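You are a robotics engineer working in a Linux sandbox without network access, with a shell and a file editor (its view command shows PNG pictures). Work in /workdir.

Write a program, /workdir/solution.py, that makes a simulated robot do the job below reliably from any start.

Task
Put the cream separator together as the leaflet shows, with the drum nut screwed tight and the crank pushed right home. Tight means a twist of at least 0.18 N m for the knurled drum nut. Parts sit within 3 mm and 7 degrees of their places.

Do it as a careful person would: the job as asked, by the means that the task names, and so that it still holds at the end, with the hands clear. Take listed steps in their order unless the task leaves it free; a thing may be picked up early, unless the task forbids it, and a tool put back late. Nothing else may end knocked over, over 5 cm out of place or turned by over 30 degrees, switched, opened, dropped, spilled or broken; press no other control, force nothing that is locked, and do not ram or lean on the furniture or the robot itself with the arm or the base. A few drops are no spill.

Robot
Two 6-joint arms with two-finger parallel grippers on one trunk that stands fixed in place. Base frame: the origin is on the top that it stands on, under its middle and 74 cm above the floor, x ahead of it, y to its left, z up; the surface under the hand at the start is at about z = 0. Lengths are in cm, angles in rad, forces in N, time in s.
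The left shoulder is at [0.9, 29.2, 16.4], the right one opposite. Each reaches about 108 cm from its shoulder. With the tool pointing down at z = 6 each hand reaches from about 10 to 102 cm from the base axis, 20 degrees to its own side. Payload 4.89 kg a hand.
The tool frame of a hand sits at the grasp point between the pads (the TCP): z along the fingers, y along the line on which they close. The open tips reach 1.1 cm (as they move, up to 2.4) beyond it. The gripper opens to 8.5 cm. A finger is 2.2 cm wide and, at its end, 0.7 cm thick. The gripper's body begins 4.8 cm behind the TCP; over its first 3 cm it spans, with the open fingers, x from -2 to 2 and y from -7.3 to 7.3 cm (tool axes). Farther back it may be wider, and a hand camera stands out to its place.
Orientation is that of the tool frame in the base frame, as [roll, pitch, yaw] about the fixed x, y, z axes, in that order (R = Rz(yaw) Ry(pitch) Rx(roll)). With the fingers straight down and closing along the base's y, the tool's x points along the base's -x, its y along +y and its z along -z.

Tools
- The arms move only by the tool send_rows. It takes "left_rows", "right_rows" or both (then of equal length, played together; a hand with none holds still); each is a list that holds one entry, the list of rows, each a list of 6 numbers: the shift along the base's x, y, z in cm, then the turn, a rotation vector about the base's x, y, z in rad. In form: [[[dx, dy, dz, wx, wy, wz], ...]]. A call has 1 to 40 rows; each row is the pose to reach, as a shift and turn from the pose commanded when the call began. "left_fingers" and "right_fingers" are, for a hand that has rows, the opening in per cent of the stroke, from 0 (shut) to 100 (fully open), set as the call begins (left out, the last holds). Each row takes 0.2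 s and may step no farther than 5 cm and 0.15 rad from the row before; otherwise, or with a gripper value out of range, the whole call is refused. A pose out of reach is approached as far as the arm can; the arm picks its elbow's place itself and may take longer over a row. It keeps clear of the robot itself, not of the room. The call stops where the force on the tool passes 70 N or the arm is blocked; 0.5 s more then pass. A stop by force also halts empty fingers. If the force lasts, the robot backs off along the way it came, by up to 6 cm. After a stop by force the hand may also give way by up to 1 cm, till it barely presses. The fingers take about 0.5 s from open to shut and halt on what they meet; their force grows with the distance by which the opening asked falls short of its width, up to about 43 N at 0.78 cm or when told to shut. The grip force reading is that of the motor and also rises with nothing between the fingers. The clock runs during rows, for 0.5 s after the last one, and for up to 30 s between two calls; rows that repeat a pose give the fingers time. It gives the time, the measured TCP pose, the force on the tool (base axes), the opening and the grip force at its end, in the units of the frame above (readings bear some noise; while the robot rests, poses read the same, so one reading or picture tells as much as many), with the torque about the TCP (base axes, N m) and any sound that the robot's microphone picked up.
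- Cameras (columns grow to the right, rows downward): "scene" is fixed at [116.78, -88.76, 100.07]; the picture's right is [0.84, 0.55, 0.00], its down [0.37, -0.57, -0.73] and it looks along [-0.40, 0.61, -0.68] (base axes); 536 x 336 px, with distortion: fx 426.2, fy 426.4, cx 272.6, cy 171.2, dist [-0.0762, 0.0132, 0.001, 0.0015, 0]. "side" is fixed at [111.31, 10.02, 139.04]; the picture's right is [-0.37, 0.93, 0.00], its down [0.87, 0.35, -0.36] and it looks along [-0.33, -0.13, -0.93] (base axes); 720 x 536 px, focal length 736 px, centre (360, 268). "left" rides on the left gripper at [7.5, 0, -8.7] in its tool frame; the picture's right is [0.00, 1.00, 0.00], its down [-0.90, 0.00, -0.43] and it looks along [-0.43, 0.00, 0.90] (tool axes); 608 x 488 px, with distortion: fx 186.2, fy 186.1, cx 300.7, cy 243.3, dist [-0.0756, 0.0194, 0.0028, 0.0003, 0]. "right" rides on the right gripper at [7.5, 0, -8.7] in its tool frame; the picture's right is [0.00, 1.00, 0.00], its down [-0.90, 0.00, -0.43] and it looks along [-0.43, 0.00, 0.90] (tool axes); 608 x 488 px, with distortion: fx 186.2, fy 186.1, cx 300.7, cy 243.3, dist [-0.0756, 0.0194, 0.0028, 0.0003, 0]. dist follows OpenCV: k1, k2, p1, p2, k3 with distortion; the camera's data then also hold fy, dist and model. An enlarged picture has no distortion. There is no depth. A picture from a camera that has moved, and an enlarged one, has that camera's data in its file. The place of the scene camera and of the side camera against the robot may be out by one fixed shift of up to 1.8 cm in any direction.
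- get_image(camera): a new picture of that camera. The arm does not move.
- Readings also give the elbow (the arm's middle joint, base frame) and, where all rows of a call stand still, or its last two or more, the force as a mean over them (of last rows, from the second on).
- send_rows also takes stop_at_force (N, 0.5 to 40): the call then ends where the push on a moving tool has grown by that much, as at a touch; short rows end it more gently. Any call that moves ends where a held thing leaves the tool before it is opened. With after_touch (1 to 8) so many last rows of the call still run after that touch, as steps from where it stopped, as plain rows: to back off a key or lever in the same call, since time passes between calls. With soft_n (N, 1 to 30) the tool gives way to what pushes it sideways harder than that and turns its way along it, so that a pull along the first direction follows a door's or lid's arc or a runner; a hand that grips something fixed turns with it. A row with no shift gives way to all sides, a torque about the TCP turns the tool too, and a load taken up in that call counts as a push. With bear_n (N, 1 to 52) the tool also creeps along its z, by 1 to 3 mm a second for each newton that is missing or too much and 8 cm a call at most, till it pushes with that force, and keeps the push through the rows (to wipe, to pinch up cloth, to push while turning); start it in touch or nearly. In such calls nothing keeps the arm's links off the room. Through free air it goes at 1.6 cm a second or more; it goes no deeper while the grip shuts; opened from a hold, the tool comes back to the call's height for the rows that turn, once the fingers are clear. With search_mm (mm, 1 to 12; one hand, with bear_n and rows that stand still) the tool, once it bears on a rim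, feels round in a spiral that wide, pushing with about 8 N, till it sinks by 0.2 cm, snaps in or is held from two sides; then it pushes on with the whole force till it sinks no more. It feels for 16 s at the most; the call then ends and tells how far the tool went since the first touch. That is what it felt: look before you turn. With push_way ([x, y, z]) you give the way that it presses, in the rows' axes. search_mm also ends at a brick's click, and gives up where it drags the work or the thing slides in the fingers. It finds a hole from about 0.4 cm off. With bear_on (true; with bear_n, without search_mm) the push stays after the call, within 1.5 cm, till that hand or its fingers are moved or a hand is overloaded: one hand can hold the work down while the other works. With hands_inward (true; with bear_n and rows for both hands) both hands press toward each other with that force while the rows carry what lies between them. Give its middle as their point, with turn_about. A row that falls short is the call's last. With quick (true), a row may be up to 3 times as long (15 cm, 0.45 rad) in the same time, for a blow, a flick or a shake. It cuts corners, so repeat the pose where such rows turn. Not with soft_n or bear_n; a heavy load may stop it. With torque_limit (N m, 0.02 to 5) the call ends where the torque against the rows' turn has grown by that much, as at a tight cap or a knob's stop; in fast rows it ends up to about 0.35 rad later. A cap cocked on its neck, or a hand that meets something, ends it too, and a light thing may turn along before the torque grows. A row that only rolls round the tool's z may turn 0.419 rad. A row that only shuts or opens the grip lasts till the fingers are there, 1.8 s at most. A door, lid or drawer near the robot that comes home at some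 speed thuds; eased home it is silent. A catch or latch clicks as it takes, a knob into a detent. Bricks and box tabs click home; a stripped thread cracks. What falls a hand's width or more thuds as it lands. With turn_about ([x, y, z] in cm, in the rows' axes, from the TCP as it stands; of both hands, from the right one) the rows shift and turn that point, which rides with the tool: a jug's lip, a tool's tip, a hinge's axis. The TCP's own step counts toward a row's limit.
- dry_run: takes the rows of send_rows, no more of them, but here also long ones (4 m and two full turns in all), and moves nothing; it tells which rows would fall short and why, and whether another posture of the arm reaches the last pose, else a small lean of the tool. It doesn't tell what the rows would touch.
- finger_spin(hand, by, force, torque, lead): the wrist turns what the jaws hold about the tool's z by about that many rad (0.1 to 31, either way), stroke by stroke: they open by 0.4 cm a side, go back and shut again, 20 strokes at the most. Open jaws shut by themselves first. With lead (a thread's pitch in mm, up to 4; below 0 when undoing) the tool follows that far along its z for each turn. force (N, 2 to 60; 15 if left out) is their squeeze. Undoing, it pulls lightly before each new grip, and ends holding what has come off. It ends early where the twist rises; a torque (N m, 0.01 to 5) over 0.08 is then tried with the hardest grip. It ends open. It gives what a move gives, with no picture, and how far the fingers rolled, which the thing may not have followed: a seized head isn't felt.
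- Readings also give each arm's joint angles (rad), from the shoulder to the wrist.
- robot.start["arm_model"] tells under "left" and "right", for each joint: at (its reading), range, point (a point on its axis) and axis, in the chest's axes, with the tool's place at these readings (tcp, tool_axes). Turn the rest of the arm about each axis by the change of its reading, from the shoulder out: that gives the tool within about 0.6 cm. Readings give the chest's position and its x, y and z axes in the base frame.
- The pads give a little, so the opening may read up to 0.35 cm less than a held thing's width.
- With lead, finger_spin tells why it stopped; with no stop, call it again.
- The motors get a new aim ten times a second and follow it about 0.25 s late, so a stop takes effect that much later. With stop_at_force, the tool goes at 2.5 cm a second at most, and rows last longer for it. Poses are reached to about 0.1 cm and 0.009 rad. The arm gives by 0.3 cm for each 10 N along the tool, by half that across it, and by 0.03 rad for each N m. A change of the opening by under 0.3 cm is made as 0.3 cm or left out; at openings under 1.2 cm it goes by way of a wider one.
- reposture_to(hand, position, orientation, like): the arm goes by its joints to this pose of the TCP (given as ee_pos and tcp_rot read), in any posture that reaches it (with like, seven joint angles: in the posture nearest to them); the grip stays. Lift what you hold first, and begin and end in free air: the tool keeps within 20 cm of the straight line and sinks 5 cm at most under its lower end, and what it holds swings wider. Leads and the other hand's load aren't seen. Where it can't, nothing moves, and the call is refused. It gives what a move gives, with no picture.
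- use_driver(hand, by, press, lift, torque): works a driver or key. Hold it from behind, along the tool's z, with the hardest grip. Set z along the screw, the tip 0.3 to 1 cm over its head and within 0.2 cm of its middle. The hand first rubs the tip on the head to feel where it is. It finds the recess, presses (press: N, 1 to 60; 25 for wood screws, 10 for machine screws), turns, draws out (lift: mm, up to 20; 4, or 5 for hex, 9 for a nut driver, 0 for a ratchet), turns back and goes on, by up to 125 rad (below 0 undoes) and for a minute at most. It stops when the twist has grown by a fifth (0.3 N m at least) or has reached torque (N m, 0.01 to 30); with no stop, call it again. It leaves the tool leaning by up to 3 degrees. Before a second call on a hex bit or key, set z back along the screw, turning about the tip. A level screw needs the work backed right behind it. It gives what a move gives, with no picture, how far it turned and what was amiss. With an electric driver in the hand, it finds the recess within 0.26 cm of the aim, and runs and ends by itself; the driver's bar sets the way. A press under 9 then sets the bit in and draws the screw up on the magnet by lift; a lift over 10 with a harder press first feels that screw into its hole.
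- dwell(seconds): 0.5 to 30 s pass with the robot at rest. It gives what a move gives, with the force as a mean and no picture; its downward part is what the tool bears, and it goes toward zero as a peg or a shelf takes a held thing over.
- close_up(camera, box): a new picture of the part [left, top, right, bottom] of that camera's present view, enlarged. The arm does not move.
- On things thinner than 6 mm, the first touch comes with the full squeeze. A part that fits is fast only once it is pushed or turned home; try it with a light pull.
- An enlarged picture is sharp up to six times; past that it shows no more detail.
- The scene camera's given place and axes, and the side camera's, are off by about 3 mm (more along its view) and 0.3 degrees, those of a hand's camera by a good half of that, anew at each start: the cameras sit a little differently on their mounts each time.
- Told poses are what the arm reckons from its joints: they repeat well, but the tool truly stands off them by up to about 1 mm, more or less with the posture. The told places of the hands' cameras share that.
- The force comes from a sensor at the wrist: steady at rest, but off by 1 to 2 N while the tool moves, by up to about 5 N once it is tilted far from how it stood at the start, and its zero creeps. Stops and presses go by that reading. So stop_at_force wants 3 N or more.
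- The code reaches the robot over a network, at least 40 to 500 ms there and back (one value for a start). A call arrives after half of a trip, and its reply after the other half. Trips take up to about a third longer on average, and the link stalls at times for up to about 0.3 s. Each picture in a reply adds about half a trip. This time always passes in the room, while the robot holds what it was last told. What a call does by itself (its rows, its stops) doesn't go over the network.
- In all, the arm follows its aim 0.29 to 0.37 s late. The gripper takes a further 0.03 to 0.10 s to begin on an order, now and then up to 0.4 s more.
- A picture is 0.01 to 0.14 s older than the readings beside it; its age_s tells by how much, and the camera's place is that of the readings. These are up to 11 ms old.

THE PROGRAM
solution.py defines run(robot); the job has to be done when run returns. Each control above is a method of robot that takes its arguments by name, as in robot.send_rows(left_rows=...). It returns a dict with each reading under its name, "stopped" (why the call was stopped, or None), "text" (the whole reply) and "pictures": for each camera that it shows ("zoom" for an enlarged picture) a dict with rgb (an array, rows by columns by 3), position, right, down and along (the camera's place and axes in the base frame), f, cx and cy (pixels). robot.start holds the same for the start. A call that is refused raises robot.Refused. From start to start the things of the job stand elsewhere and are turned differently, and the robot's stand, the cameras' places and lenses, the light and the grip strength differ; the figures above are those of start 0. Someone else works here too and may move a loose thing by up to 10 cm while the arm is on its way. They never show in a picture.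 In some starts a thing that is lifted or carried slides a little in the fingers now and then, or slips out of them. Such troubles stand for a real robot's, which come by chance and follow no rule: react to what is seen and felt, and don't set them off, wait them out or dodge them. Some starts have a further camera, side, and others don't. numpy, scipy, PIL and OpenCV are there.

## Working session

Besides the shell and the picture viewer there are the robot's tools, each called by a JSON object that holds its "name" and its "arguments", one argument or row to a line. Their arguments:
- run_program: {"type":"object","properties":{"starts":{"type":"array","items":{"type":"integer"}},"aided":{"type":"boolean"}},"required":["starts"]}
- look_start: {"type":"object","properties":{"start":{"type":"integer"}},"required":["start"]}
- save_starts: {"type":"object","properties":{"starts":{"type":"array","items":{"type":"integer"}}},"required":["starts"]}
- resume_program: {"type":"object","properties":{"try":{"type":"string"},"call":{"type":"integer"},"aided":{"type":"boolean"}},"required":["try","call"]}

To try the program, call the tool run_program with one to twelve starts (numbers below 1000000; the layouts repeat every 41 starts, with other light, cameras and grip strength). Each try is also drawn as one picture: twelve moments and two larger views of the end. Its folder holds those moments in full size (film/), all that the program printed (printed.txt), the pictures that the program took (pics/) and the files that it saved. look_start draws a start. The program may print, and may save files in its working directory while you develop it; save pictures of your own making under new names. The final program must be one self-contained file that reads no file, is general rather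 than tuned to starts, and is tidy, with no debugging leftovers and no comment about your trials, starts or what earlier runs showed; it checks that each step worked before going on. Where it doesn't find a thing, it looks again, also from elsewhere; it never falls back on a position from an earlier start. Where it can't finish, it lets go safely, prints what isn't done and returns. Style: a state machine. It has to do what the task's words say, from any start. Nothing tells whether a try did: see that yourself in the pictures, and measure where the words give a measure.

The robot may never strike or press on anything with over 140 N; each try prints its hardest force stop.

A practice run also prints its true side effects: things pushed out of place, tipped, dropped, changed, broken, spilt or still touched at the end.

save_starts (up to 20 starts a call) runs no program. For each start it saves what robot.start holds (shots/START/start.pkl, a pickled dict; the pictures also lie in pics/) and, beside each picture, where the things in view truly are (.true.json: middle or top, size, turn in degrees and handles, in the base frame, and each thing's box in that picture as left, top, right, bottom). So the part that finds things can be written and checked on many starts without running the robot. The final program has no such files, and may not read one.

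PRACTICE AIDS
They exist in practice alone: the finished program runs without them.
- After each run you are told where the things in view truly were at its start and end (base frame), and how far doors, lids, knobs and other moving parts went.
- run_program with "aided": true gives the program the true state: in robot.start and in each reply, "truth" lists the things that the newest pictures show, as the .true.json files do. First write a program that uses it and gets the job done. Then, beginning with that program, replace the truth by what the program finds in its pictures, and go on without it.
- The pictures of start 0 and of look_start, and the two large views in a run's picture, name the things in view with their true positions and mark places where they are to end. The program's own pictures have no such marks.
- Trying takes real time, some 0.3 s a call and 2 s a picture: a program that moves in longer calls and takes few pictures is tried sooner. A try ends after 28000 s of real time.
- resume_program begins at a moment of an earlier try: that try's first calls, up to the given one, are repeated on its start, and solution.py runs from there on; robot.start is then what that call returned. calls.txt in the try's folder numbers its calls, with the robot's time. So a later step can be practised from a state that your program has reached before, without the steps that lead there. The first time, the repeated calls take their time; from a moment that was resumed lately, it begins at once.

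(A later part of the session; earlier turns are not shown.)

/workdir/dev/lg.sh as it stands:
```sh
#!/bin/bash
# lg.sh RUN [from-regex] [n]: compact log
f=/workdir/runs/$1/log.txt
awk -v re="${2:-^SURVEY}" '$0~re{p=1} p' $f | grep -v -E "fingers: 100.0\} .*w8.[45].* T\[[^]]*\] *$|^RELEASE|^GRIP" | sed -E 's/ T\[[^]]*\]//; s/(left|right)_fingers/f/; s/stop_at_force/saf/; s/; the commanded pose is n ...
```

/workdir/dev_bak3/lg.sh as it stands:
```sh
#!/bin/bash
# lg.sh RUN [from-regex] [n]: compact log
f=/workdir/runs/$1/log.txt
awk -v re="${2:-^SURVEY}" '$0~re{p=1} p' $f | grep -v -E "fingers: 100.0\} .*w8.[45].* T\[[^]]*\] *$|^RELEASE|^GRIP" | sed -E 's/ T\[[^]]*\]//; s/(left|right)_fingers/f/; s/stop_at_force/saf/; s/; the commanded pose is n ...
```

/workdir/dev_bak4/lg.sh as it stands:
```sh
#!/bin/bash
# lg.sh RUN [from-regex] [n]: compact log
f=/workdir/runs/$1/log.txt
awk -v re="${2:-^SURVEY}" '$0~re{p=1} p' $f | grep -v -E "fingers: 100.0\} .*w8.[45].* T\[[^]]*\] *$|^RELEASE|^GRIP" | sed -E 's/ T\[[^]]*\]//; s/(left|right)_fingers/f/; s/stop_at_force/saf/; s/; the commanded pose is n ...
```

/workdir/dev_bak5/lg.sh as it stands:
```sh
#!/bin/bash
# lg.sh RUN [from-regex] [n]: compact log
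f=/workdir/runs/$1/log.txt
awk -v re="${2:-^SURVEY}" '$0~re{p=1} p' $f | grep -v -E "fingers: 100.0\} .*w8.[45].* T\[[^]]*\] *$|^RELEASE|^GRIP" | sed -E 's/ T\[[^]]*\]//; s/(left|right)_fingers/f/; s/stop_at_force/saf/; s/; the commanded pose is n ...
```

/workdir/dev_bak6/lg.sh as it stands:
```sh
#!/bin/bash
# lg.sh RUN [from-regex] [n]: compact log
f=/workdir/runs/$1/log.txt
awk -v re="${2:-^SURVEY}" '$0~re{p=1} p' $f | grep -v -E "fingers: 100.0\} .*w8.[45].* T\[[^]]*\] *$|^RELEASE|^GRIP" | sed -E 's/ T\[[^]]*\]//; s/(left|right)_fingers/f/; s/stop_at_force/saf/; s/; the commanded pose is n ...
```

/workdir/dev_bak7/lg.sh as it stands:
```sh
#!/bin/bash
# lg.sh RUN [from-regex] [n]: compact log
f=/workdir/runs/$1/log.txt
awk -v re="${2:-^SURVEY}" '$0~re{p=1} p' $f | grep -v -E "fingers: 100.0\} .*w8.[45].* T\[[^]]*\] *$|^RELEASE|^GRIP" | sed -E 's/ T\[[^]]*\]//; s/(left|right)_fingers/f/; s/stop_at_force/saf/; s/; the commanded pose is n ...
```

```bash
cd /workdir/dev; W=210 ./lg.sh 045_start76 "^CHOOSE crank" 90 | grep -v onlook; grep -n "stopped\|force" ../runs/045_start76/log.txt | grep -v stop_at | cut -c1-260 | head
```

```text
CHOOSE crank left t=1103 c398
 plan right cost 23.73 lean 16 [50.37,-1.4,3.79] j [0.4,0.4,2.0,2.5,1.3,-1.1] cpu 21.8
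APPROACH crank right t=1130 c399
 c400  {f: 35.29} -> [50.21,-3.2,9.86] w3.00 F[1.3,1.7,-1.5]  
 fit crank s0.57 n277 d[-0.11,-0.12,-0.21] -> [55.31,-6.92,1.62] y91 t90.9 err [0.06,0.05,-0.18] t90 #222
 fit crank s0.58 n548 d[-0.05,-0.08,0.11] -> [55.26,-7.0,1.73] y90 t90.3 err [0.04,-0.01,-0.1] t90 #223
 fit crank s0.58 n548 d[-0.05,-0.08,0.11] -> [55.26,-7.0,1.73] y90 t90.3 err [0.04,-0.01,-0.1] t90 #224
 plan right cost 21.29 lean 14 [50.25,-3.62,3.48] j [0.4,0.4,2.0,2.5,1.3,-1.2] cpu 20.0
 c404  {f: 35.29} -> [50.3,-4.56,6.96] w3.00 F[1.3,1.3,0.2]  
 c405  {saf: 4.0} -> [50.23,-3.65,3.47] w3.00 F[1.5,1.9,-0.4]  
 c406  {f: 0.0} -> [50.23,-3.65,3.47] w1.99 F[1.3,2.0,-0.2]  
CARRY crank right t=1169 c407
 plan right cost 21.29 lean 14 [50.25,-3.62,3.48] j [0.4,0.4,2.0,2.5,1.3,-1.2] cpu 0.0
SET_DOWN crank right t=1169 c407
 fit crank s0.63 n271 d[0.19,-0.14,-0.19] -> [41.91,-5.41,3.66] y-30 t89.9 err [0.12,-0.08,-0.21] t89 #225
 c410  {saf: 3.0} -> [47.11,-2.59,3.48] w1.99 F[1.2,1.4,-1.1] load [41.88,-5.4,1.65] y-30 t89.9 
 c411  {f: 35.29} -> [47.1,-2.59,3.48] w3.00 F[0.8,1.1,-1.3] load [41.87,-5.4,1.65] y-30 t89.9 
crank: put down to be taken anew
CHOOSE crank right t=1200 c412
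 plan right cost 12.67 lean 60 [50.21,-4.4,3.21] j [0.2,0.8,1.5,1.3,1.0,0.4] cpu 8.7
APPROACH crank right t=1200 c412
 c413  {f: 35.29} -> [54.18,-6.7,5.91] w3.00 F[0.2,2.7,4.6]  
 fit crank s0.58 n311 d[-0.19,0.15,-0.08] -> [41.7,-5.25,1.72] y-30 t90.3 err [0.0,-0.04,-0.08] t90 #226
 fit crank s0.52 n673 d[0.09,0.0,0.1] -> [41.79,-5.25,1.82] y-30 t89.7 err [0.1,-0.06,0.05] t90 #227
 fit crank s0.52 n674 d[0.09,0.0,0.1] -> [41.79,-5.25,1.82] y-30 t89.7 err [0.1,-0.06,0.05] t90 #228
 plan right cost 12.57 lean 59 [50.11,-4.33,3.28] j [0.2,0.8,1.5,1.3,1.0,0.4] cpu 17.9
 c417  {f: 35.29} -> [52.27,-5.56,4.7] w3.00 F[0.4,1.9,3.4]  
 c418  {saf: 4.0} -> [50.07,-4.36,3.29] w3.00 F[0.7,2.4,4.2]  
 c419  {f: 0.0} -> [50.07,-4.37,3.29] w1.99 F[0.5,2.1,4.7]  
CARRY crank right t=1248 c420
 plan right cost 12.57 lean 59 [50.11,-4.33,3.28] j [0.2,0.8,1.5,1.3,1.0,0.4] cpu 0.0
SET_DOWN crank right t=1248 c420
 c421  {} -> [46.37,-1.02,21.16] w1.99 F[-0.2,-0.4,-0.3] load [44.22,-7.49,16.16] y59 t73.2 stopped in row 33 (right hand): the force on the tool passed its limit at 70 N (the readings are from after the stop)
 fit crank s0.59 n326 d[0.15,-0.25,-0.19] -> [44.37,-7.74,15.97] y55 t73.2 err [0.12,-0.09,-0.09] t73 #229
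 c423  {saf: 3.0} -> [46.45,-1.05,6.08] w1.99 F[1.3,0.4,0.5] load [44.59,-7.91,1.02] y61 t72.5 
 c424  {saf: 3.0} -> [46.45,-1.04,6.05] w1.99 F[1.4,0.1,0.4] load [44.6,-7.9,0.99] y61 t72.5 
 c425  {f: 35.29} -> [46.45,-1.05,6.05] w3.00 F[1.4,0.3,-0.5] load [44.63,-7.87,0.93] y61 t73.0 
crank: put down to be taken anew
CHOOSE crank right t=1275 c426
 plan left cost 2.55 lean 32 [44.34,-8.32,3.91] j [0.9,0.7,1.5,2.0,2.1,-1.1] cpu 1.9
APPROACH crank left t=1282 c427
 c428  {f: 35.29} -> [42.86,-10.86,8.64] w3.05 F[-0.6,-0.3,0.3]  
 fit crank s0.63 n226 d[-0.24,0.24,-0.03] -> [44.36,-7.66,1.1] y60 t73.1 err [-0.07,0.05,0.03] t72 #230
 fit crank s0.56 n549 d[-0.06,0.01,0.08] -> [44.3,-7.65,1.18] y57 t73.2 err [-0.11,0.04,0.12] t72 #231
 fit crank s0.56 n549 d[-0.06,0.01,0.08] -> [44.3,-7.65,1.18] y57 t73.2 err [-0.11,0.04,0.12] t72 #232
 plan left cost 2.00 lean 33 [44.09,-8.14,3.95] j [0.9,0.7,1.5,1.9,2.1,-1.1] cpu 2.2
 c432  {f: 35.29} -> [43.33,-9.64,6.54] w3.05 F[-0.5,-0.5,0.5]  
 c433  {saf: 4.0} -> [44.09,-8.11,3.99] w3.05 F[0.1,-0.3,0.6]  
 c434  {f: 0.0} -> [44.09,-8.12,4.0] w1.99 F[-0.4,-0.7,0.8]  
CARRY crank left t=1304 c435
 plan left cost 0.56 lean 40 [53.83,22.22,8.99] j [-0.2,0.2,2.2,2.2,0.9,-1.8] cpu 0.5
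AIM crank left t=1313 c436
 fit machine s0.29 n184 d[0.02,-0.11,-0.01] -> [53.85,9.57,0.17] y90 t0.0  #233
 fit crank s0.44 n275 d[0.01,-0.06,0.02] -> [53.86,21.86,7.73] y91 t1.8 err [-0.04,-0.08,-0.03] t2 #234
 fit crank s0.44 n275 d[0.01,-0.07,0.62] -> [53.85,21.86,7.72] y91 t1.7 err [-0.04,-0.08,-0.03] t2 #235
 fit crank s0.44 n275 d[0.01,-0.06,0.29] -> [53.86,21.86,7.72] y91 t1.7 err [-0.04,-0.08,-0.03] t2 #236
 fit crank s0.44 n274 d[0.01,-0.11,-0.23] -> [53.86,21.87,7.73] y91 t1.8 err [-0.04,-0.08,-0.03] t2 #237
 fit crank s0.20 n289 d[0.0,-0.09,-0.18] -> [53.85,21.83,6.32] y91 t3.7 err [-0.15,-0.24,-1.59] t2 #238
 fit crank s0.29 n244 d[-0.08,-0.61,0.48] -> [53.77,21.59,7.11] y90 t12.5 err [-0.08,0.16,0.18] t2 #239
 fit crank s0.25 n296 d[0.12,-0.16,0.1] -> [53.97,21.7,7.75] y92 t11.5 err [0.03,-0.76,-0.55] t2 #240
INSERT crank left t=1313 c439
 c440  {saf: 4.0} -> [53.86,23.3,8.98] w1.99 F[-1.6,2.0,-2.5] load [53.81,20.71,7.66] y90 t0.3 
 c441  {bear_n: 8.0,search_mm: 3.0} -> [53.99,21.05,8.79] w1.99 F[-1.1,5.6,-3.2] load [53.95,18.48,7.43] y90 t0.9 the left tool went since the first touch: [0.1,-2.17,-0.14] | stopped in row 5 (left hand): it s
SLIDE_ON crank left t=1324 c441
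 c442  {saf: 6.0} -> [53.99,21.05,8.79] w1.99 F[-1.6,1.2,-1.6] load [53.95,18.48,7.43] y90 t0.9 
 c443  {f: 35.29} -> [53.99,21.05,8.79] w3.05 F[-1.7,1.2,-1.3] load [53.95,18.48,7.43] y90 t0.9 
PUSH_HOME crank left t=1329 c444
 c445  {f: 0.0} -> [53.84,24.9,9.27] w0.00 F[-0.8,0.2,-0.6]  
 c446  {saf: 4.0} -> [53.81,22.28,9.17] w0.00 F[-0.9,2.9,-0.7]  
 c447  {bear_n: 10.0} -> [53.84,22.16,9.26] w0.00 F[-1.4,9.0,0.3]  
CHECK crank left t=1347 c448
 fit machine s0.53 n82 d[0.14,0.05,0.02] -> [53.99,9.61,0.19] y90 t0.0  #241
 fit crank s0.41 n218 d[-0.03,-0.0,-0.01] -> [53.83,18.38,7.67] y90 t2.0 err [-0.15,-0.11,0.16] t2 #242
 fit crank s0.41 n217 d[-0.02,-0.49,0.01] -> [53.85,18.4,7.69] y90 t2.2 err [-0.14,-0.1,0.17] t2 #243
 fit crank s0.41 n216 d[0.0,-0.96,0.04] -> [53.86,18.42,7.71] y90 t2.4 err [-0.13,-0.09,0.18] t2 #244
 fit machine s0.37 n616 d[0.0,0.0,0.0] -> [53.89,9.58,0.18] y90 t0.0  #245
 fit machine s0.40 n541 d[0.0,0.0,0.0] -> [53.89,9.58,0.18] y90 t0.0  #246
REVIEW  left t=1347 c450
 fit machine s0.33 n1540 d[0.17,0.18,-0.14] -> [54.06,9.76,0.04] y92 t0.0  #247
 fit steel spout s0.35 n39 d[-0.02,0.03,-0.01] -> [54.05,9.79,5.94] y-77 t0.3  #248
 fit cream spout s0.07 n47 d[0.01,0.02,-0.01] -> [54.08,9.78,11.04] y12 t0.0  #249
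 fit tank s0.47 n936 d[0.05,0.01,-0.16] -> [54.11,9.77,18.48] y92 t0.9  #250
 fit stopper s0.42 n251 d[-0.01,-0.01,0.01] -> [54.05,9.75,19.65] y89 t0.8 err [-0.19,0.04,-0.1] t0 #251
 fit crank s0.40 n124 d[-0.01,-0.01,-0.04] -> [53.78,18.54,7.5] y90 t1.2 err [-0.22,0.09,0.04] t2 #252
FINISH  left t=1364 c456
The separator is put together.
411:    c276 finger_spin {by: 14.0, force: 25.0, torque: 0.3, lead: 1.5} -> [53.98, 9.72, 17.47] w4.40 F[0.1, 0.2, -1.1] T[-0.02, 0.02, 0.0] load [53.77, 9.71, 14.84] y40 t0.6 fingers rolled: 13.998 | strokes: 6
414:    c280 finger_spin {by: 14.0, force: 25.0, torque: 0.3, lead: 1.5} -> [53.94, 9.7, 17.06] w4.37 F[0.8, 0.6, -1.2] T[-0.1, 0.14, 0.0] load [53.84, 9.57, 14.43] y92 t1.2 fingers rolled: 13.998 | strokes: 6
417:    c284 finger_spin {by: 14.0, force: 25.0, torque: 0.3, lead: 1.5} -> [53.96, 9.7, 16.79] w4.31 F[0.7, 0.5, -0.6] T[-0.06, 0.12, -0.01] load [53.87, 9.55, 14.16] y89 t0.9 fingers rolled: 6.039 | strokes: 5 | stopped: the twist at the wrist rose to the to
583:    c373  {bear_n: 8.0, search_mm: 3.0} -> [54.29, 9.84, 22.44] w1.76 F[-0.1, -0.1, 4.9] T[-0.07, -0.05, 0.02] load [54.07, 9.64, 18.85] y-45 t0.4 the left tool went since the first touch: [0.26, -0.06, -0.76] | stopped in row 5 (left hand): it sank and be
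667:    c421  {} -> [46.37, -1.02, 21.16] w1.99 F[-0.2, -0.4, -0.3] T[0.07, -0.02, -0.04] load [44.22, -7.49, 16.16] y59 t73.2 stopped in row 33 (right hand): the force on the tool passed its limit at 70 N (the readings are from after the stop); the commanded 
699:    c441  {bear_n: 8.0, search_mm: 3.0} -> [53.99, 21.05, 8.79] w1.99 F[-1.1, 5.6, -3.2] T[-0.29, -0.18, 0.17] load [53.95, 18.48, 7.43] y90 t0.9 the left tool went since the first touch: [0.1, -2.17, -0.14] | stopped in row 5 (left hand): it sank and bear
```

View /workdir/runs/045_start76/film.png

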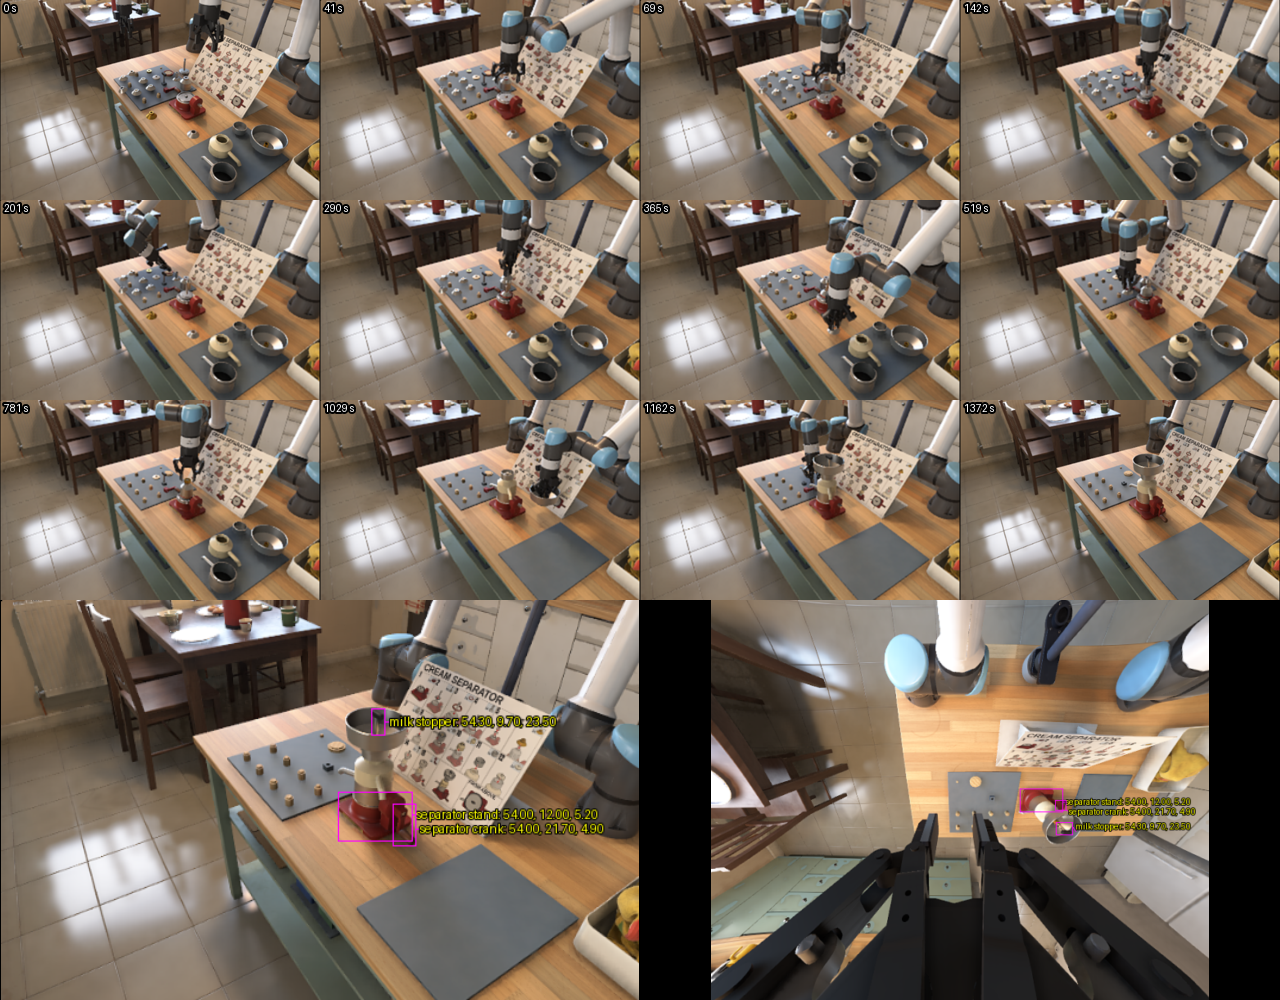

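```bash
cd /workdir/dev; sed -n 418,424p ../runs/045_start76/calls.txt | cut -c1-400; cat t_k49.py; cat d_arm.py
```

```text
418 1244.8 s send_rows
419 1246.4 s send_rows
420 1248.4 s send_rows
421 1261.1 s send_rows
422 1261.2 s close_up
423 1270.2 s send_rows
424 1271.6 s send_rows
from t_plan import *
def setup(run,n,done):
    job=make(n,'/workdir/runs/%s/found.pkl'%run)
    for s in STEPS[:done]: job.machine.shape=job.machine.shape.joined(s.part.shape,s.seat)
    job.loose=[t for t in job.loose if t.part in [s.part for s in STEPS[done:]]]; job.done=done
    return job
if __name__=='__main__':
  for run,n in (('044_start49',49),('044_start47',47)):
    J=setup(run,n,len(STEPS)-1); J.hand=J.hands[1]
    t=J.loose[0]; plan=J.best_grasp(t); h=J.hand
    print(plan.cost,plan.tool.p,plan.joints.round(2))
    J.stand_off(plan,t,3.5); print(h.pose.p,h.joints.round(2)); sp=J.space()
    def rep(j):
        m,r=h.arm.links(j); e=sp.solid.query(m)[0]-r; k=e.argmin(); d=sp.paper.query(m)[0]-r; i=d.argmin()
        return 'solid %.1f sphere %d/%d r%.1f %s pt %s | paper %.1f sph %d'%(e[k],k,len(m),r[k],m[k].round(1),sp.solid.data[sp.solid.query(m[k])[1]].round(1),d[i],i)
    print(rep(h.joints))
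    for yaw in (1.2,-1.2,.6,-.6):
        aside=h.pose.turned(turn(Z*yaw),t.middle); j=h.arm.solve(aside,h.joints)
        if j is None: continue
        legs=plan_route(sp,aside,None,j); print(yaw,aside.p.round(2),j.round(2),rep(j),legs and len(legs))
        if legs:
            jj=h.joints
            for leg in legs:
                for P in (leg if isinstance(leg,list) else [leg]):
                    jj=h.arm.solve(P,jj); print('    ',P.p.round(1),jj.round(2),rep(jj))

# -------------------------------------------------------------------- arms

class Arm:
    """An arm's kinematics, from the model that the robot gives."""

    JOINTS = [0, 1, 3, 4, 5, 6]

    def __init__(self, start, side):
        model = start["arm_model"][side]
        chest = Pose(start["chest position"], np.transpose(start["chest axes"]))
        self.home = np.array(model["at"])[self.JOINTS]
        self.low, self.high = np.array(model["range"])[self.JOINTS].T
        self.points = chest(np.array(model["point"])[self.JOINTS])
        self.axes = unit(np.array(model["axis"])[self.JOINTS]) @ chest.R.T
        axes = Rotation.from_matrix(np.transpose(model["tool_axes"])).as_matrix()
        self.tool = chest @ Pose(model["tcp"], axes)

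    def chain(self, joints):
        """The joints' points and axes, and the tool's pose."""
        R, shift, points, axes = np.eye(3), np.zeros(3), [], []
        for point, axis, angle in zip(self.points, self.axes, joints - self.home):
            points.append(R @ point + shift)
            axes.append(R @ axis)
            R = R @ turn(axis * angle)
            shift = points[-1] - R @ point
        return np.array(points), np.array(axes), Pose(shift, R) @ self.tool

    def solve(self, goal, seed=None):
        """Joint angles for a pose of the tool, with the elbow up, or None."""
        if seed is None:
            upright_goal = Pose(goal.p - 24 * goal.axis - 24 * Z, swing(goal.axis, -Z) @ goal.R)
            seed = self.home.copy()
            swung = heading(upright_goal.p - self.points[0]) - heading(self.tool.p - self.points[0])
            seed[0] += swung * self.axes[0, 2]
            seed[5] += (upright_goal.yaw - self.tool.yaw - swung) * self.axes[5, 2]
        joints = np.array(seed, float)
        for _ in range(25):
            points, axes, tool = self.chain(joints)
            error = np.r_[(goal.p - tool.p) / 30, cv2.Rodrigues(goal.R @ tool.R.T)[0].ravel()]
            if np.abs(error).max() < 1e-3:
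                joints[5] = wrap(joints[5])
                inside = (joints > self.low + 0.06).all() and (joints < self.high - 0.06).all()
                sound = joints[2] > 0.35 and np.sin(joints[4]) * np.sign(self.home[4]) > 0.3
                return joints if inside and sound else None
            J = np.c_[np.cross(axes, tool.p - points) / 30, axes].T
            step = np.linalg.solve(J.T @ J + 1e-4 * np.eye(6), J.T @ error)
            joints += step / max(1.0, np.abs(step).max() / 0.5)
        return None

    def links(self, joints):
        """Spheres (middles, radii) that cover the arm from its shoulder to the gripper's body."""
        (base, shoulder, elbow, wrist1, wrist2, flange), _, tool = self.chain(joints)
        side = unit(shoulder - base)
        upper, wrist3 = elbow + 13.1 * side, flange - 10 * tool.axis
        capsules = [(base, shoulder + 2 * side, 6), (shoulder, upper, 5), (upper + 2 * side, elbow + 2 * side, 6),
                    (elbow, wrist1, 4.2), (wrist1 - 2 * side, wrist2, 4.5), (wrist2 + 0.2 * (wrist2 - wrist3), wrist3, 4.5),
                    (wrist3 - 2 * tool.axis, flange, 4.4)]
        spheres = np.vstack([np.c_[np.linspace(a, b, n), np.full(n, radius)] for a, b, radius in capsules
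                             for n in [int(np.linalg.norm(b - a) / 2.5) + 2]])
        return spheres[:, :3], spheres[:, 3]
```

```bash
cd /workdir/dev; cat g_plan.py
```

```text
# ---------------------------------------------------------------- planning

STEEPEST = np.radians(76)  # the tool's greatest lean from the vertical


class Space:
    """The room that the things and the other arm leave to a hand."""

    def __init__(self, hand, other_arm, other_joints, things):
        self.hand, self.arm = hand, hand.arm
        self.slabs = [thing for thing in things if thing.part in (tray, mat)]
        clouds = [thing.points[thing.shape.points[:, 2] > 1] if thing in self.slabs else thing.points
                  for thing in things if thing.part is not leaflet]
        solid = np.vstack([*clouds, -100 * Z])
        paper = np.vstack([*[thing.points[::3] for thing in things if thing.part is leaflet], -100 * Z])
        self.points = np.vstack([solid, paper])
        self.tree, self.solid, self.paper = cKDTree(self.points), cKDTree(solid), cKDTree(paper)
        self.other, self.other_radii = other_arm.links(other_joints)
        hand_points = other_arm.chain(other_joints)[2](gripper(8.5).points[::100])
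        self.other = np.vstack([self.other, hand_points])
        self.other_radii = np.r_[self.other_radii, np.ones(len(hand_points))]

    def floor(self, points, margin=0.3):
        return floor_under(points, self.slabs, margin)

    def headroom(self, points):
        """How far the lowest of these points is over what lies under it."""
        low = points[points[:, 2] < points[:, 2].min() + 1]
        return float((low[:, 2] - self.floor(low)).min())

    def gripper_room(self, tool, opening):
        """The least distance from the gripper to a thing, up to 1."""
        shape = gripper(opening)
        near = tool.inv()(self.points[self.tree.query_ball_point(tool(shape.middle), shape.radius + 1)])
        near = near[((near > shape.hull.min(axis=0) - 1) & (near < shape.hull.max(axis=0) + 1)).all(axis=1)]
        return float(shape.distance(Pose(), near).min(initial=1.0))

    def room(self, points):
        """The least distance from these points to a thing, the bench or the other arm, up to 3."""
        things = self.tree.query(points, distance_upper_bound=3)[0].min()
        arm = (np.linalg.norm(points[::12, None] - self.other, axis=2) - self.other_radii).min() - 3
        return min(things, self.headroom(points), arm, 3.0)

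    def arm_room(self, joints):
        """The least room round the arm's links, and how far the upper arm, which may if it is steep, brushes the leaflet aside."""
        middles, radii = self.arm.links(joints)
        other = (np.linalg.norm(middles[:, None] - self.other, axis=2) - self.other_radii).min(axis=1) - 3
        paper, give = self.paper.query(middles)[0] - 0.5, (radii >= 5) * np.interp(joints[1], (0.45, 0.8), (8, 0))
        housings = np.interp(np.linalg.norm(middles - middles[-1], axis=1), (8, 14), (0, 2))  # stand out behind the hand
        room = np.min([self.solid.query(middles)[0] - housings, other, middles[:, 2] - 0.8, paper + give], axis=0)
        return float((room - radii).min()), float(np.max(radii - paper, initial=0))

    def posture(self, tool, shifts, sweep=0.0):
        """The joints for a pose that the arm can take and leave by these shifts, and what the posture costs; or None."""
        joints = self.arm.solve(tool)
        if joints is None or joints[5] + sweep > self.arm.high[5] - 0.1:
            return None
        shifted = [self.arm.solve(tool.shifted(shift), joints) for shift in shifts]
        if any(other is None for other in shifted):
            return None
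        rooms, brushes = zip(*[self.arm_room(other) for other in [joints, *shifted]])
        spare = np.minimum(joints - self.arm.low, self.arm.high - joints).min()
        stretch = crowding(joints[2] - 0.35, 0.5) + crowding(abs(np.sin(joints[4])) - 0.3, 0.3)
        cost = crowding(min(rooms), 4) + 1.2 * max(brushes) + crowding(spare, 0.5) + stretch
        return (joints, cost) if min(rooms) > 1.0 else None


def crowding(room, wanted):
    """What it costs to have less room than wanted."""
    return 3 * np.maximum(1 - room / wanted, 0) ** 2


def lean_of(tool):
    return np.pi - tool.tilt


class Plan:
    """A pose for a hand's tool and what it costs, with the joints for it, the grip and the thing's pose in the tool."""

    def __init__(self, cost, hand, tool, joints, grip=None, hold=None):
        self.cost, self.hand, self.tool, self.joints, self.grip, self.hold = cost, hand, tool, joints, grip, hold


def plan_release(space, grip, hold, poses, back, joints, sweep=0.0, good=0.0):
    """The best of these poses in which to let a held thing go. It comes to them from back (a vector) away."""
    tools = [pose @ hold.inv() for pose in poses]
    start, best = space.arm.chain(joints)[2], None
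    tools.sort(key=lambda tool: np.linalg.norm(rotvec_of(tool.R @ start.R.T)))
    for tool in tools:
        if lean_of(tool) > STEEPEST or space.headroom(tool(gripper(grip.open).hull)) < 0.05:
            continue
        posture = space.posture(tool, [back + unit(back), 5 * grip.way_out(tool)], sweep)
        if posture is None:
            continue
        cost = posture[1] + 0.08 * np.abs(posture[0] - joints).sum() + 0.3 * lean_of(tool)
        if best and cost >= best.cost:
            continue
        shifts = [0.3 * unit(back), 0.35 * back, 0.7 * back, back, 3 * grip.way_out(tool)]
        room = min(space.gripper_room(tool.shifted(shift), grip.open) for shift in shifts)
        body = gripper(grip.open).points[::5]
        cost += crowding(room, 0.5) + crowding(space.room(tool(body[body[:, 2] < -4.5])), 2)
        if room > 0.08 and (best is None or cost < best.cost):
            best = Plan(cost, space.hand, tool, posture[0], grip, hold)
            if cost < good:
                break
    return best


def plan_seating(space, grip, hold, step, machine, joints, good=0.0):
    """How to bring a held part to its place on the machine (a pose). One that is to be turned is held end on."""
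    if step.sweep and hold.axis[2] > -0.99:
        return None
    drop = step.drop + grip.drop
    seat = machine @ step.seat.shifted(step.way * drop)
    poses = [seat @ Pose(R=turn(Z * yaw)) for yaw in np.arange(0, FULL - 0.01, step.part.period or np.pi / 8)]
    return plan_release(space, grip, hold, poses, machine.R @ step.way * (step.travel - drop), joints, step.sweep, good)


def plan_foot(space, goal, joints):
    """A low pose on the way to a high goal, from which the hand can rise straight up with what it holds; or None."""
    hand, plans = space.hand, []
    load = hand.hold(hand.held.shape.points[::3])
    body, apart = np.vstack([gripper(hand.opening).points[::7], load]), (hand.load.p - (goal @ hand.hold).p) * [1, 1, 0]
    depths = np.arange(0, goal(load)[:, 2].min() - max(hand.pose(load)[:, 2].min(), 5.5), 1.5)
    for out, aside in itertools.product(np.arange(7, min(np.linalg.norm(apart) - 2, 20), 2.5), (0, 0.5, -0.5, 1, -1)):
        column = [goal.shifted(turn(Z * aside) @ unit(apart) * out - Z * depth) for depth in depths]
        column = list(itertools.takewhile(lambda tool: space.room(tool(body)) > 2.2, column))
        posture = len(column) > 3 and space.posture(column[-1], [Z * 0.75 * len(column)])
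        if posture and abs(posture[0][5] - joints[5]) < 1.5:
            plans.append(Plan(posture[1] + 0.2 * out + abs(aside) - len(column), hand, column[-1], posture[0]))
    return min(plans, key=lambda plan: plan.cost, default=None)


def plan_push(space, point, way, back):
    """How to push with the side of the shut fingers, just under a point, against the level direction way, from back away."""
    tips, plans = gripper(0.0).points[gripper(0.0).points[:, 2] > tip_reach(0.0) - 0.01], []
    for lean, aside, roll in itertools.product((0.08, 0.15, 0.3, 0.6, 0.9), (0, 0.6, -0.6, 1.2, -1.2), (1, -1)):
        tool = Pose(R=turn(Z * (heading(way) + aside)) @ turn(Y * lean) @ DOWN @ np.diag([roll, roll, 1]))
        depth = tool(tips) @ way
        tool = tool.shifted(point - Z * (0.9 if aside else 0.65) - tool(tips)[depth < depth.min() + 0.05].mean(axis=0))
        posture = space.posture(tool, [way * back, way * 0.5 + 3 * Z])
        if posture and space.gripper_room(tool.shifted(way * 0.5), 0.0) > 0.5:
            moves = 0.1 * np.abs(posture[0] - space.hand.joints).sum()
            plans.append(Plan(posture[1] + 3 * lean + 3 * abs(aside) + moves, space.hand, tool, posture[0]))
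    return min(plans, key=lambda plan: plan.cost, default=None)


def plan_pour(space, hold, spots):
    """Where to roll a held thing over about the tool's axis, as low over one of these spots as can be; or None."""
    body, plans = gripper(6.0).points[::7], []
    body = np.vstack([body @ turn(Z * angle) for angle in np.arange(12) * FULL / 12])
    for (spot, cost), yaw in itertools.product(spots, np.arange(12) * FULL / 12):
        R = turn(Z * yaw) @ hold.R.T
        tool = Pose(spot + Z * (1.2 - (body @ R[2]).min()), R)
        posture = space.room(tool(body)) > 0.3 and space.posture(tool, [4 * Z])
        if posture:
            plans.append(Plan(cost + posture[1], space.hand, tool, posture[0]))
    return min(plans, key=lambda plan: plan.cost, default=None)


def plan_drag(space, thing, bench, shunned):
    """How to set the shut fingers on a thing, and the level direction in which it has most room; or None.

    Directions like a shunned one count for less.
    """
    points, inward = thing.points, unit(np.r_[bench.mean(axis=0) - thing.middle[:2], 0])

    def freedom(way):
        room = sum(space.tree.query(points[::3] + way * d, distance_upper_bound=2)[0].clip(0, 2).min() for d in (1, 2.5, 4))
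        return room + way @ inward - 2 * sum(way @ other > 0.7 for other in shunned)

    way = max((level(angle) for angle in np.arange(12) * FULL / 12), key=freedom)
    aim, plans = thing.middle + 0.3 * thing.shape.radius * way, []
    for point in sorted(points[::max(len(points) // 60, 1)], key=lambda point: np.linalg.norm((point - aim)[:2])):
        top = points[np.linalg.norm((points - point)[:, :2], axis=1) < 1.0, 2].max()
        for yaw in np.arange(-3, 5) * np.pi / 4:
            tool = pointing_down(np.r_[point[:2], top + tip_reach(0.0)], yaw)
            own = gripper(0.0).distance(tool.shifted(Z * 0.6), points).min()
            posture = own > 0.2 and space.gripper_room(tool, 0.0) > 0.3 and space.posture(tool, [4 * Z, 4 * way])
            if posture:
                room = min(space.gripper_room(tool.shifted(way * d), 0.0) for d in (0, 2, 4))
                plans.append(Plan(posture[1] + crowding(room, 1) + 0.1 * abs(yaw), space.hand, tool, posture[0]))
        if plans:
            return min(plans, key=lambda plan: plan.cost), way
    return None


def free_spots(space, thing, bench):
    """A few flat places with room for this thing, each with its cost. bench gives two corners of the bench's top."""
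    reach = min(thing.shape.radius, 4)
    spots = np.stack(np.meshgrid(*[np.arange(low + reach + 2, high - reach - 2, 1.5) for low, high in bench.T], [0.0]), -1).reshape(-1, 3)
    spots[:, 2] = space.floor(spots, reach)
    room = cKDTree(space.points[:, :2]).query(spots[:, :2])[0] - reach
    usable = (room > 0.8) & (spots[:, 2] == space.floor(spots, -reach))
    overhead, brink = space.tree.query(spots + 18 * Z)[0], np.abs(spots[:, None, :2] - bench).min(axis=(1, 2))
    costs = (0.02 * np.linalg.norm(spots - thing.middle, axis=1) + 0.5 * (crowding(room, 7) + crowding(overhead, 22))
             + crowding(brink, 14) + crowding(spots[:, 0] - bench[0, 0], 25))
    chosen = []
    for i in np.flatnonzero(usable)[np.argsort(costs[usable])]:
        if len(chosen) < 8 and all(np.linalg.norm(spots[i] - other) > 9 for other, _ in chosen):
            chosen.append((spots[i], costs[i]))
    return chosen


def grasps(thing, grips):
    """The poses of the tool that may take a thing as it lies, each with its cost and grip."""
    pose = thing.pose
    if thing.part.period == 0 and pose.tilt > 0.05:
        pose = pose @ Pose(R=turn(Z * heading(np.cross(pose.R.T @ Z, Z))))
    for grip in grips:
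        for cost, local in grip.holds:
            tool = pose @ local
            if lean_of(tool) < STEEPEST - 0.08 and abs(tool.R[2, 1]) < 0.45:
                yield cost + lean_of(tool) ** 2 + 2 * abs(tool.R[2, 1]), tool, grip


def plan_grasp(space, thing, tool, grip):
    """The plan to take a thing with the tool at this pose, or None if there is no room for it."""
    out = grip.way_out(tool)
    if min(space.headroom(tool(gripper(w).hull)) for w in (grip.open, grip.width)) < 0.04:
        return None
    if min(gripper(grip.open).distance(tool.shifted(out * d), thing.points).min() for d in (0, 1, 2.5)) < 0.03:
        return None
    room = min(space.gripper_room(tool.shifted(shift), grip.open) for shift in (0 * out, 2 * out, 4 * out, 2.5 * Z))
    posture = space.posture(tool, [6 * Z, 6 * out]) if room > 0.12 else None
    if posture is None:
        return None
    cost = crowding(room, 1.0) + posture[1] + 0.05 * abs(posture[0][5] - space.hand.joints[5])
    return Plan(cost, space.hand, tool, posture[0], grip, tool.inv() @ thing.pose)


class Handling:
    """A search for a cheap chain of grasps and set-downs that brings a part to its place on the machine.

    Each branch is a generator that yields what it expects the whole chain to cost before it does more work; the
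    branch that expects least goes on.
    """

    DETOUR = 8.0  # what a set-down and a new grasp cost
    FAIR = 1.5  # a set-down or a later grasp that costs less than this is followed up at once

    def __init__(self, spaces, step, machine, axes, spots):
        self.spaces, self.step, self.part, self.machine, self.spots = spaces, step, step.part, machine, spots
        self.queue, self.order, self.visited, self.seatings, self.places = [], itertools.count(), set(), {}, {}
        self.chain, self.cost = None, np.inf
        self.rests = [*self.part.rests, *([] if self.part.at_rest(axes) else [axes])]  # it may be moved as it lies
        self.followed = [0] * len(self.rests)  # set-downs that led nowhere so far make more of their kind wait
        self.aside = None  # some way to put the part down

    def advance(self, branch):
        expected = next(branch, None)
        if expected is not None:
            heapq.heappush(self.queue, (expected, next(self.order), branch))

    def solve(self):
        """The first plan of the chain, or None."""
        for _ in range(150000):
            if self.queue and not self.chain:
                self.advance(heapq.heappop(self.queue)[2])
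        return self.chain and self.chain[0]

    def key(self, label, pose):
        return (label, *np.round(np.r_[pose.p, pose.axis, pose.R[:, 0] * bool(self.part.period)], 2))

    def seating(self, space, grip, hold):
        """What it costs to bring the part to its place, held like this."""
        key = self.key(space, hold)
        if key not in self.seatings:
            plan = plan_seating(space, grip, hold, self.step, self.machine, space.hand.joints, good=0.5)
            self.seatings[key] = plan.cost if plan else np.inf
        return self.seatings[key]

    def onward(self, lying, spaces, limit):
        """The least that it costs, up to limit, to take the part as it lies and bring it straight to its place.

        The grasp is tried in each of spaces; with none, it only has to clear the ground.
        """
        for cost, tool, grip in sorted(grasps(lying, self.part.grips), key=lambda grasp: grasp[0]):
            if cost < limit and tool(gripper(grip.open).hull)[:, 2].min() > lying.bottom:
                for space in self.spaces:
                    total = cost + self.seating(space, grip, tool.inv() @ lying.pose)
                    if total < limit and space in spaces:
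                        plan = plan_grasp(space, lying, tool, grip)
                        total += max(plan.cost - self.FAIR, 0) if plan else np.inf
                    limit = min(limit, total)
        return limit

    def outlooks(self):
        """For each of the part's rests, the least that it costs to go on from there."""
        least = [self.onward(Thing(self.part, resting(self.part.shape, R)), (), 2 * self.DETOUR) for R in self.rests]
        return np.minimum(least, min(least) + self.DETOUR)

    def take(self, space, thing, grips, cost=0.0, chain=(), shunned=()):
        """Adds the ways to take a thing with one hand. Those like a shunned pose of the tool cost more."""
        for more, tool, grip in grasps(thing, grips):
            more += 1.5 * sum(np.trace(tool.R @ other.R.T) > 2.75 for other in shunned)
            self.advance(self.grasp(space, thing, tool, grip, cost + more, chain))

    def grasp(self, space, thing, tool, grip, cost, chain):
        yield cost
        hold = tool.inv() @ thing.pose
        seating = self.seating(space, grip, hold)
        ahead = seating if seating < np.inf else self.DETOUR + min(self.outlooks)
        yield cost + ahead
        plan = self.key(space, hold) not in self.visited and plan_grasp(space, thing, tool, grip)
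        if plan:
            cost, chain = cost + plan.cost - self.FAIR * bool(chain), (*chain, plan)
            yield cost + ahead - 0.25
            if seating < np.inf:
                self.chain, self.cost = chain, cost + seating
            else:
                self.put(space, grip, plan.hold, cost, chain)

    def put(self, space, grip, hold, cost=0.0, chain=()):
        """Adds the ways to put the held part down in one of its rests. It may topple the last of the way."""
        if self.key(space, hold) in self.visited:
            return
        self.visited.add(self.key(space, hold))
        for rank, rest in enumerate(self.rests):
            if not self.part.period:
                rest = rest @ turn(Z * (heading(-rest[2]) - heading(hold.R[2])))
            fingers, rights = rest @ hold.R[2], self.part.rights * (rest[2, 2] > 0.99)
            lean = np.arccos(np.clip(-fingers[2], -1, 1))
            for topple in {max(lean - limit, 0) for limit in np.radians([58, 70]) if lean - limit <= rights}:
                R = turn(unit(np.cross(fingers, -Z)) * topple) @ rest
                for (spot, more), yaw in itertools.product(self.spots, np.arange(12) * FULL / 12):
                    more += self.DETOUR + 3 * topple + 5 * max(lean - topple - 1.02, 0)
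                    held, lying = (resting(self.part.shape, turn(Z * yaw) @ axes, gap) for axes, gap in ((R, 0.15), (rest, 0)))
                    held, lying = (pose.shifted(spot - pose(self.part.shape.middle) * [1, 1, 0]) for pose in (held, lying))
                    self.advance(self.release(space, grip, hold, rank, held, lying, cost + more, chain))

    def release(self, space, grip, hold, rank, held, lying, cost, chain):
        yield cost + self.outlooks[rank]
        place = self.key(rank, lying)
        if place not in self.places:
            thing = Thing(self.part, lying)
            clear = space.tree.query(thing.points[::3], distance_upper_bound=1)[0].min() > 0.8
            self.places[place] = self.onward(thing, self.spaces, min(self.outlooks) + self.DETOUR) if clear else None
        ahead, charged = self.places[place], -1
        if ahead is None:
            return
        while charged < self.followed[rank] and place not in self.visited:
            charged = self.followed[rank]
            yield cost + ahead + 0.5 * charged
        joints = chain[-1].joints if chain else space.hand.joints
        plan = place not in self.visited and plan_release(space, grip, hold, [held], 3 * Z, joints)
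        if plan:
            cost, self.aside = cost + plan.cost - self.FAIR, self.aside or plan
            yield cost + ahead + 0.5 * charged
            if place not in self.visited:
                self.visited.add(place)
                self.followed[rank] += 1
                for taker in self.spaces:
                    self.take(taker, Thing(self.part, lying), self.part.grips, cost + 0.5 * (taker is not space), (*chain, plan))


def plan_route(space, goal, opening, joints=None):
    """Legs that take the hand, and what it holds, up, across and down to goal by the lowest clear way; or None.

    Where no straight way across is clear, it goes round.
    """
    hand, arm = space.hand, space.arm
    joints = arm.solve(goal, joints)
    if joints is None or space.arm_room(joints)[0] < 0.5:
        return None
    allowed = max(space.arm_room(end)[1] for end in (hand.joints, joints)) + 0.5
    body = np.vstack([gripper(width).points[::7] for width in {hand.opening, hand.opening if opening is None else opening}])
    if hand.held:
        body = np.vstack([body, hand.hold(hand.held.shape.points[::3])])

    def corners(pose, seed):
        for rise in (0, 2, 4.5, 8, 12, 17, 23, 30):
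            corner = pose.shifted(Z * rise)
            seed = arm.solve(corner, seed)
            if seed is None or (rise and space.arm_room(seed)[0] < 0):
                return
            if space.room(corner(body)) > 0.5:
                yield rise, corner, seed

    def across(first, last):
        (_, a, from_joints), (_, b, to_joints) = first, last
        count = int(max(np.linalg.norm(b.p - a.p) / 2, np.abs(to_joints - from_joints).max() / 0.15)) + 2
        between = np.linspace(from_joints, to_joints, count + 1)[1:-1]
        poses = [arm.chain(joints)[2] for joints in between]
        for i in sorted(range(len(poses)), key=lambda i: (i % 4, abs(i - count / 2))):
            from_ends = min(np.linalg.norm(poses[i].p - end.p) + 8 * np.linalg.norm(rotvec_of(poses[i].R @ end.R.T))
                            for end in (a, b))
            room, brush = space.arm_room(between[i])
            if space.room(poses[i](body)) < min(0.4 + 0.3 * from_ends, 2) or room < 0.3 or brush > allowed:
                return None
        return [*poses, b]

    def detours(pairs):
        chance = np.random.default_rng(0)
        for spread in np.linspace(0.1, 0.6, 400 if pairs else 0):
            first, last = pairs[chance.integers(len(pairs))]
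            via = first[2] + chance.uniform(0.2, 0.8) * (last[2] - first[2]) + chance.normal(0, spread, 6) * [1, 1, 1, 1, 0.5, 0.5]
            pose = arm.chain(via)[2]
            if lean_of(pose) < STEEPEST and arm.solve(pose, via) is not None and space.room(pose(body)) > 2.5:
                yield first, (0, pose, via), last

    pairs = sorted(itertools.product(corners(hand.pose, hand.joints), corners(goal, joints)), key=lambda pair: pair[0][0] + pair[1][0])
    for stops in itertools.chain(pairs, detours(pairs)):
        paths = list(itertools.takewhile(bool, itertools.starmap(across, zip(stops, stops[1:]))))
        if len(paths) == len(stops) - 1:
            return [stops[0][1]] * (stops[0][0] > 0) + paths + [goal] * (stops[-1][0] > 0)
    return None
```

```bash
cd /workdir/dev; cat t_plan.py | head -50; ls ../runs/045_start76/pics | grep -E "^4(1|2)"; cat ../runs/045_start76/pics/422_zoom.json | head -c 900; ls /workdir/shots | tr '\n' ' '
```

```text
# offline planning test on surveyed layouts
import os; os.environ['OMP_NUM_THREADS']='1'; os.environ['OPENBLAS_NUM_THREADS']='1'
import sys; sys.path.insert(0,'/workdir/dev')
from ut import *
globals().update(G:=lib('a_geom.py','b_parts.py','b_table.py','c_vis.py','f_find.py','d_arm.py','e_hand.py','g_plan.py','h_job.py'))
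import pickle,time
PARTS=list(dict.fromkeys(s.part for s in STEPS))
from multiprocessing import Pool
class Fake:
    class Refused(Exception): pass
    def __init__(s,n): s.start=pickle.load(open(f'/workdir/shots/{n%41}/start.pkl','rb'))
def put(h,P,j=None):
    j=h.arm.solve(P,j); L=h.link.last=dict(h.link.last)
    L[h.side+'_ee_pos']=P.p; L[h.side+'_tcp_rot']=Rotation.from_matrix(P.R).as_euler('xyz'); L[h.side+'_joint angles']=np.insert(j,2,0)
def make(n,f=None):
    J=Job(Fake(n)); PB={p.name:p for p in PARTS+FIXTURES+[stand]}
    th=[Thing(PB[nm],Pose(p,R),s) for nm,p,R,s in pickle.load(open(f or f'/workdir/surveys/{n}_found.pkl','rb'))]
    J.fixtures=[t for t in th if t.part in FIXTURES]; J.machine=[t for t in th if t.part is stand][0]; J.loose=[t for t in th if t.part in PARTS]
    for t in J.fixtures+[J.machine]: t.pose.p[2]=0
    if not f: J.fixtures+=[Thing(pedestal,t.pose) for t in J.fixtures if t.part is tray]
    u=np.vstack([t.points[:,:2] for t in th if t.part is not tub]); J.bench=np.array([u.min(0)-[0,4],u.max(0)+[0,4]])
    for h in J.hands: put(h,J.parking(h))
    if not f:
        P={t.part:t for t in J.fixtures}; P[mat].pose.p[0]=P[tray].pose.p[0]+12.5; J.fixtures.append(Thing(tub,P[mat].pose.shifted([-24,23,0])))
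        if n in (7,13): P[leaflet].pose.p[1]={7:6.9,13:8.4}[n]
    sp=J.space()
    for t in J.loose:
        lv=min((0,.8,1.7),key=lambda z:abs(z-t.pose.p[2]))
        if t.pose.tilt<.07: t.pose=Pose([*t.pose.p[:2],lv],swing(t.pose.axis,Z)@t.pose.R)
        else: t.pose=t.pose.shifted(-Z*sp.headroom(t.points))
    def travel(goal,opening=None,joints=None):
        legs=plan_route(J.space(),goal,opening,joints)
        if legs is None: J.log.append('NOROUTE'); 
        put(J.hand,goal,joints); return True
    J.travel=travel; J.log=[]
    return J
def job(n):
    J=make(n); out=[]; T0=time.time()
    for s in STEPS[:int(os.environ.get('K',0))]:
        J.machine.shape=J.machine.shape.joined(s.part.shape,s.seat); J.loose.remove([t for t in J.loose if t.part is s.part][0]); J.done+=1
    while J.done<len(STEPS):
        t0=time.time(); J.log=[]; st=J.choose(); name=J.step.part.name[:7]
        if st is State.APPROACH:
            h,p,t=J.hand,J.plan,J.target; J.stand_off(p,t,3.5); J.loose.remove(t)
            h.held,h.hold=t,p.hold; put(h,p.tool.shifted(Z*2.5),p.joints); h.link.last[h.side+'_gripper_width']=p.grip.width
            st=J.carry(); q=J.plan
            s='%s:%s%.1f/%.0f'%(name,h.side[0],p.cost,np.degrees(lean_of(p.tool)))+('>%.0f'%np.degrees(lean_of(q.tool)) if st is State.AIM else '>DOWN')
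            if st is State.SET_DOWN:
                sp=J.space(); t.pose=h.load; q=J.best_set_down()
                if q:
410_zoom.json
410_zoom.png
418_zoom.json
418_zoom.png
419_zoom.json
419_zoom.png
420_zoom.json
420_zoom.png
427_zoom.json
427_zoom.png
428_zoom.json
428_zoom.png
0 1 10 11 12 13 14 15 16 17 18 19 2 20 21 22 23 24 25 26 27 28 29 3 30 31 32 33 34 35 36 37 38 39 4 5 6 7 8 9 cat: ../runs/045_start76/pics/422_zoom.json: No such file or directory
```

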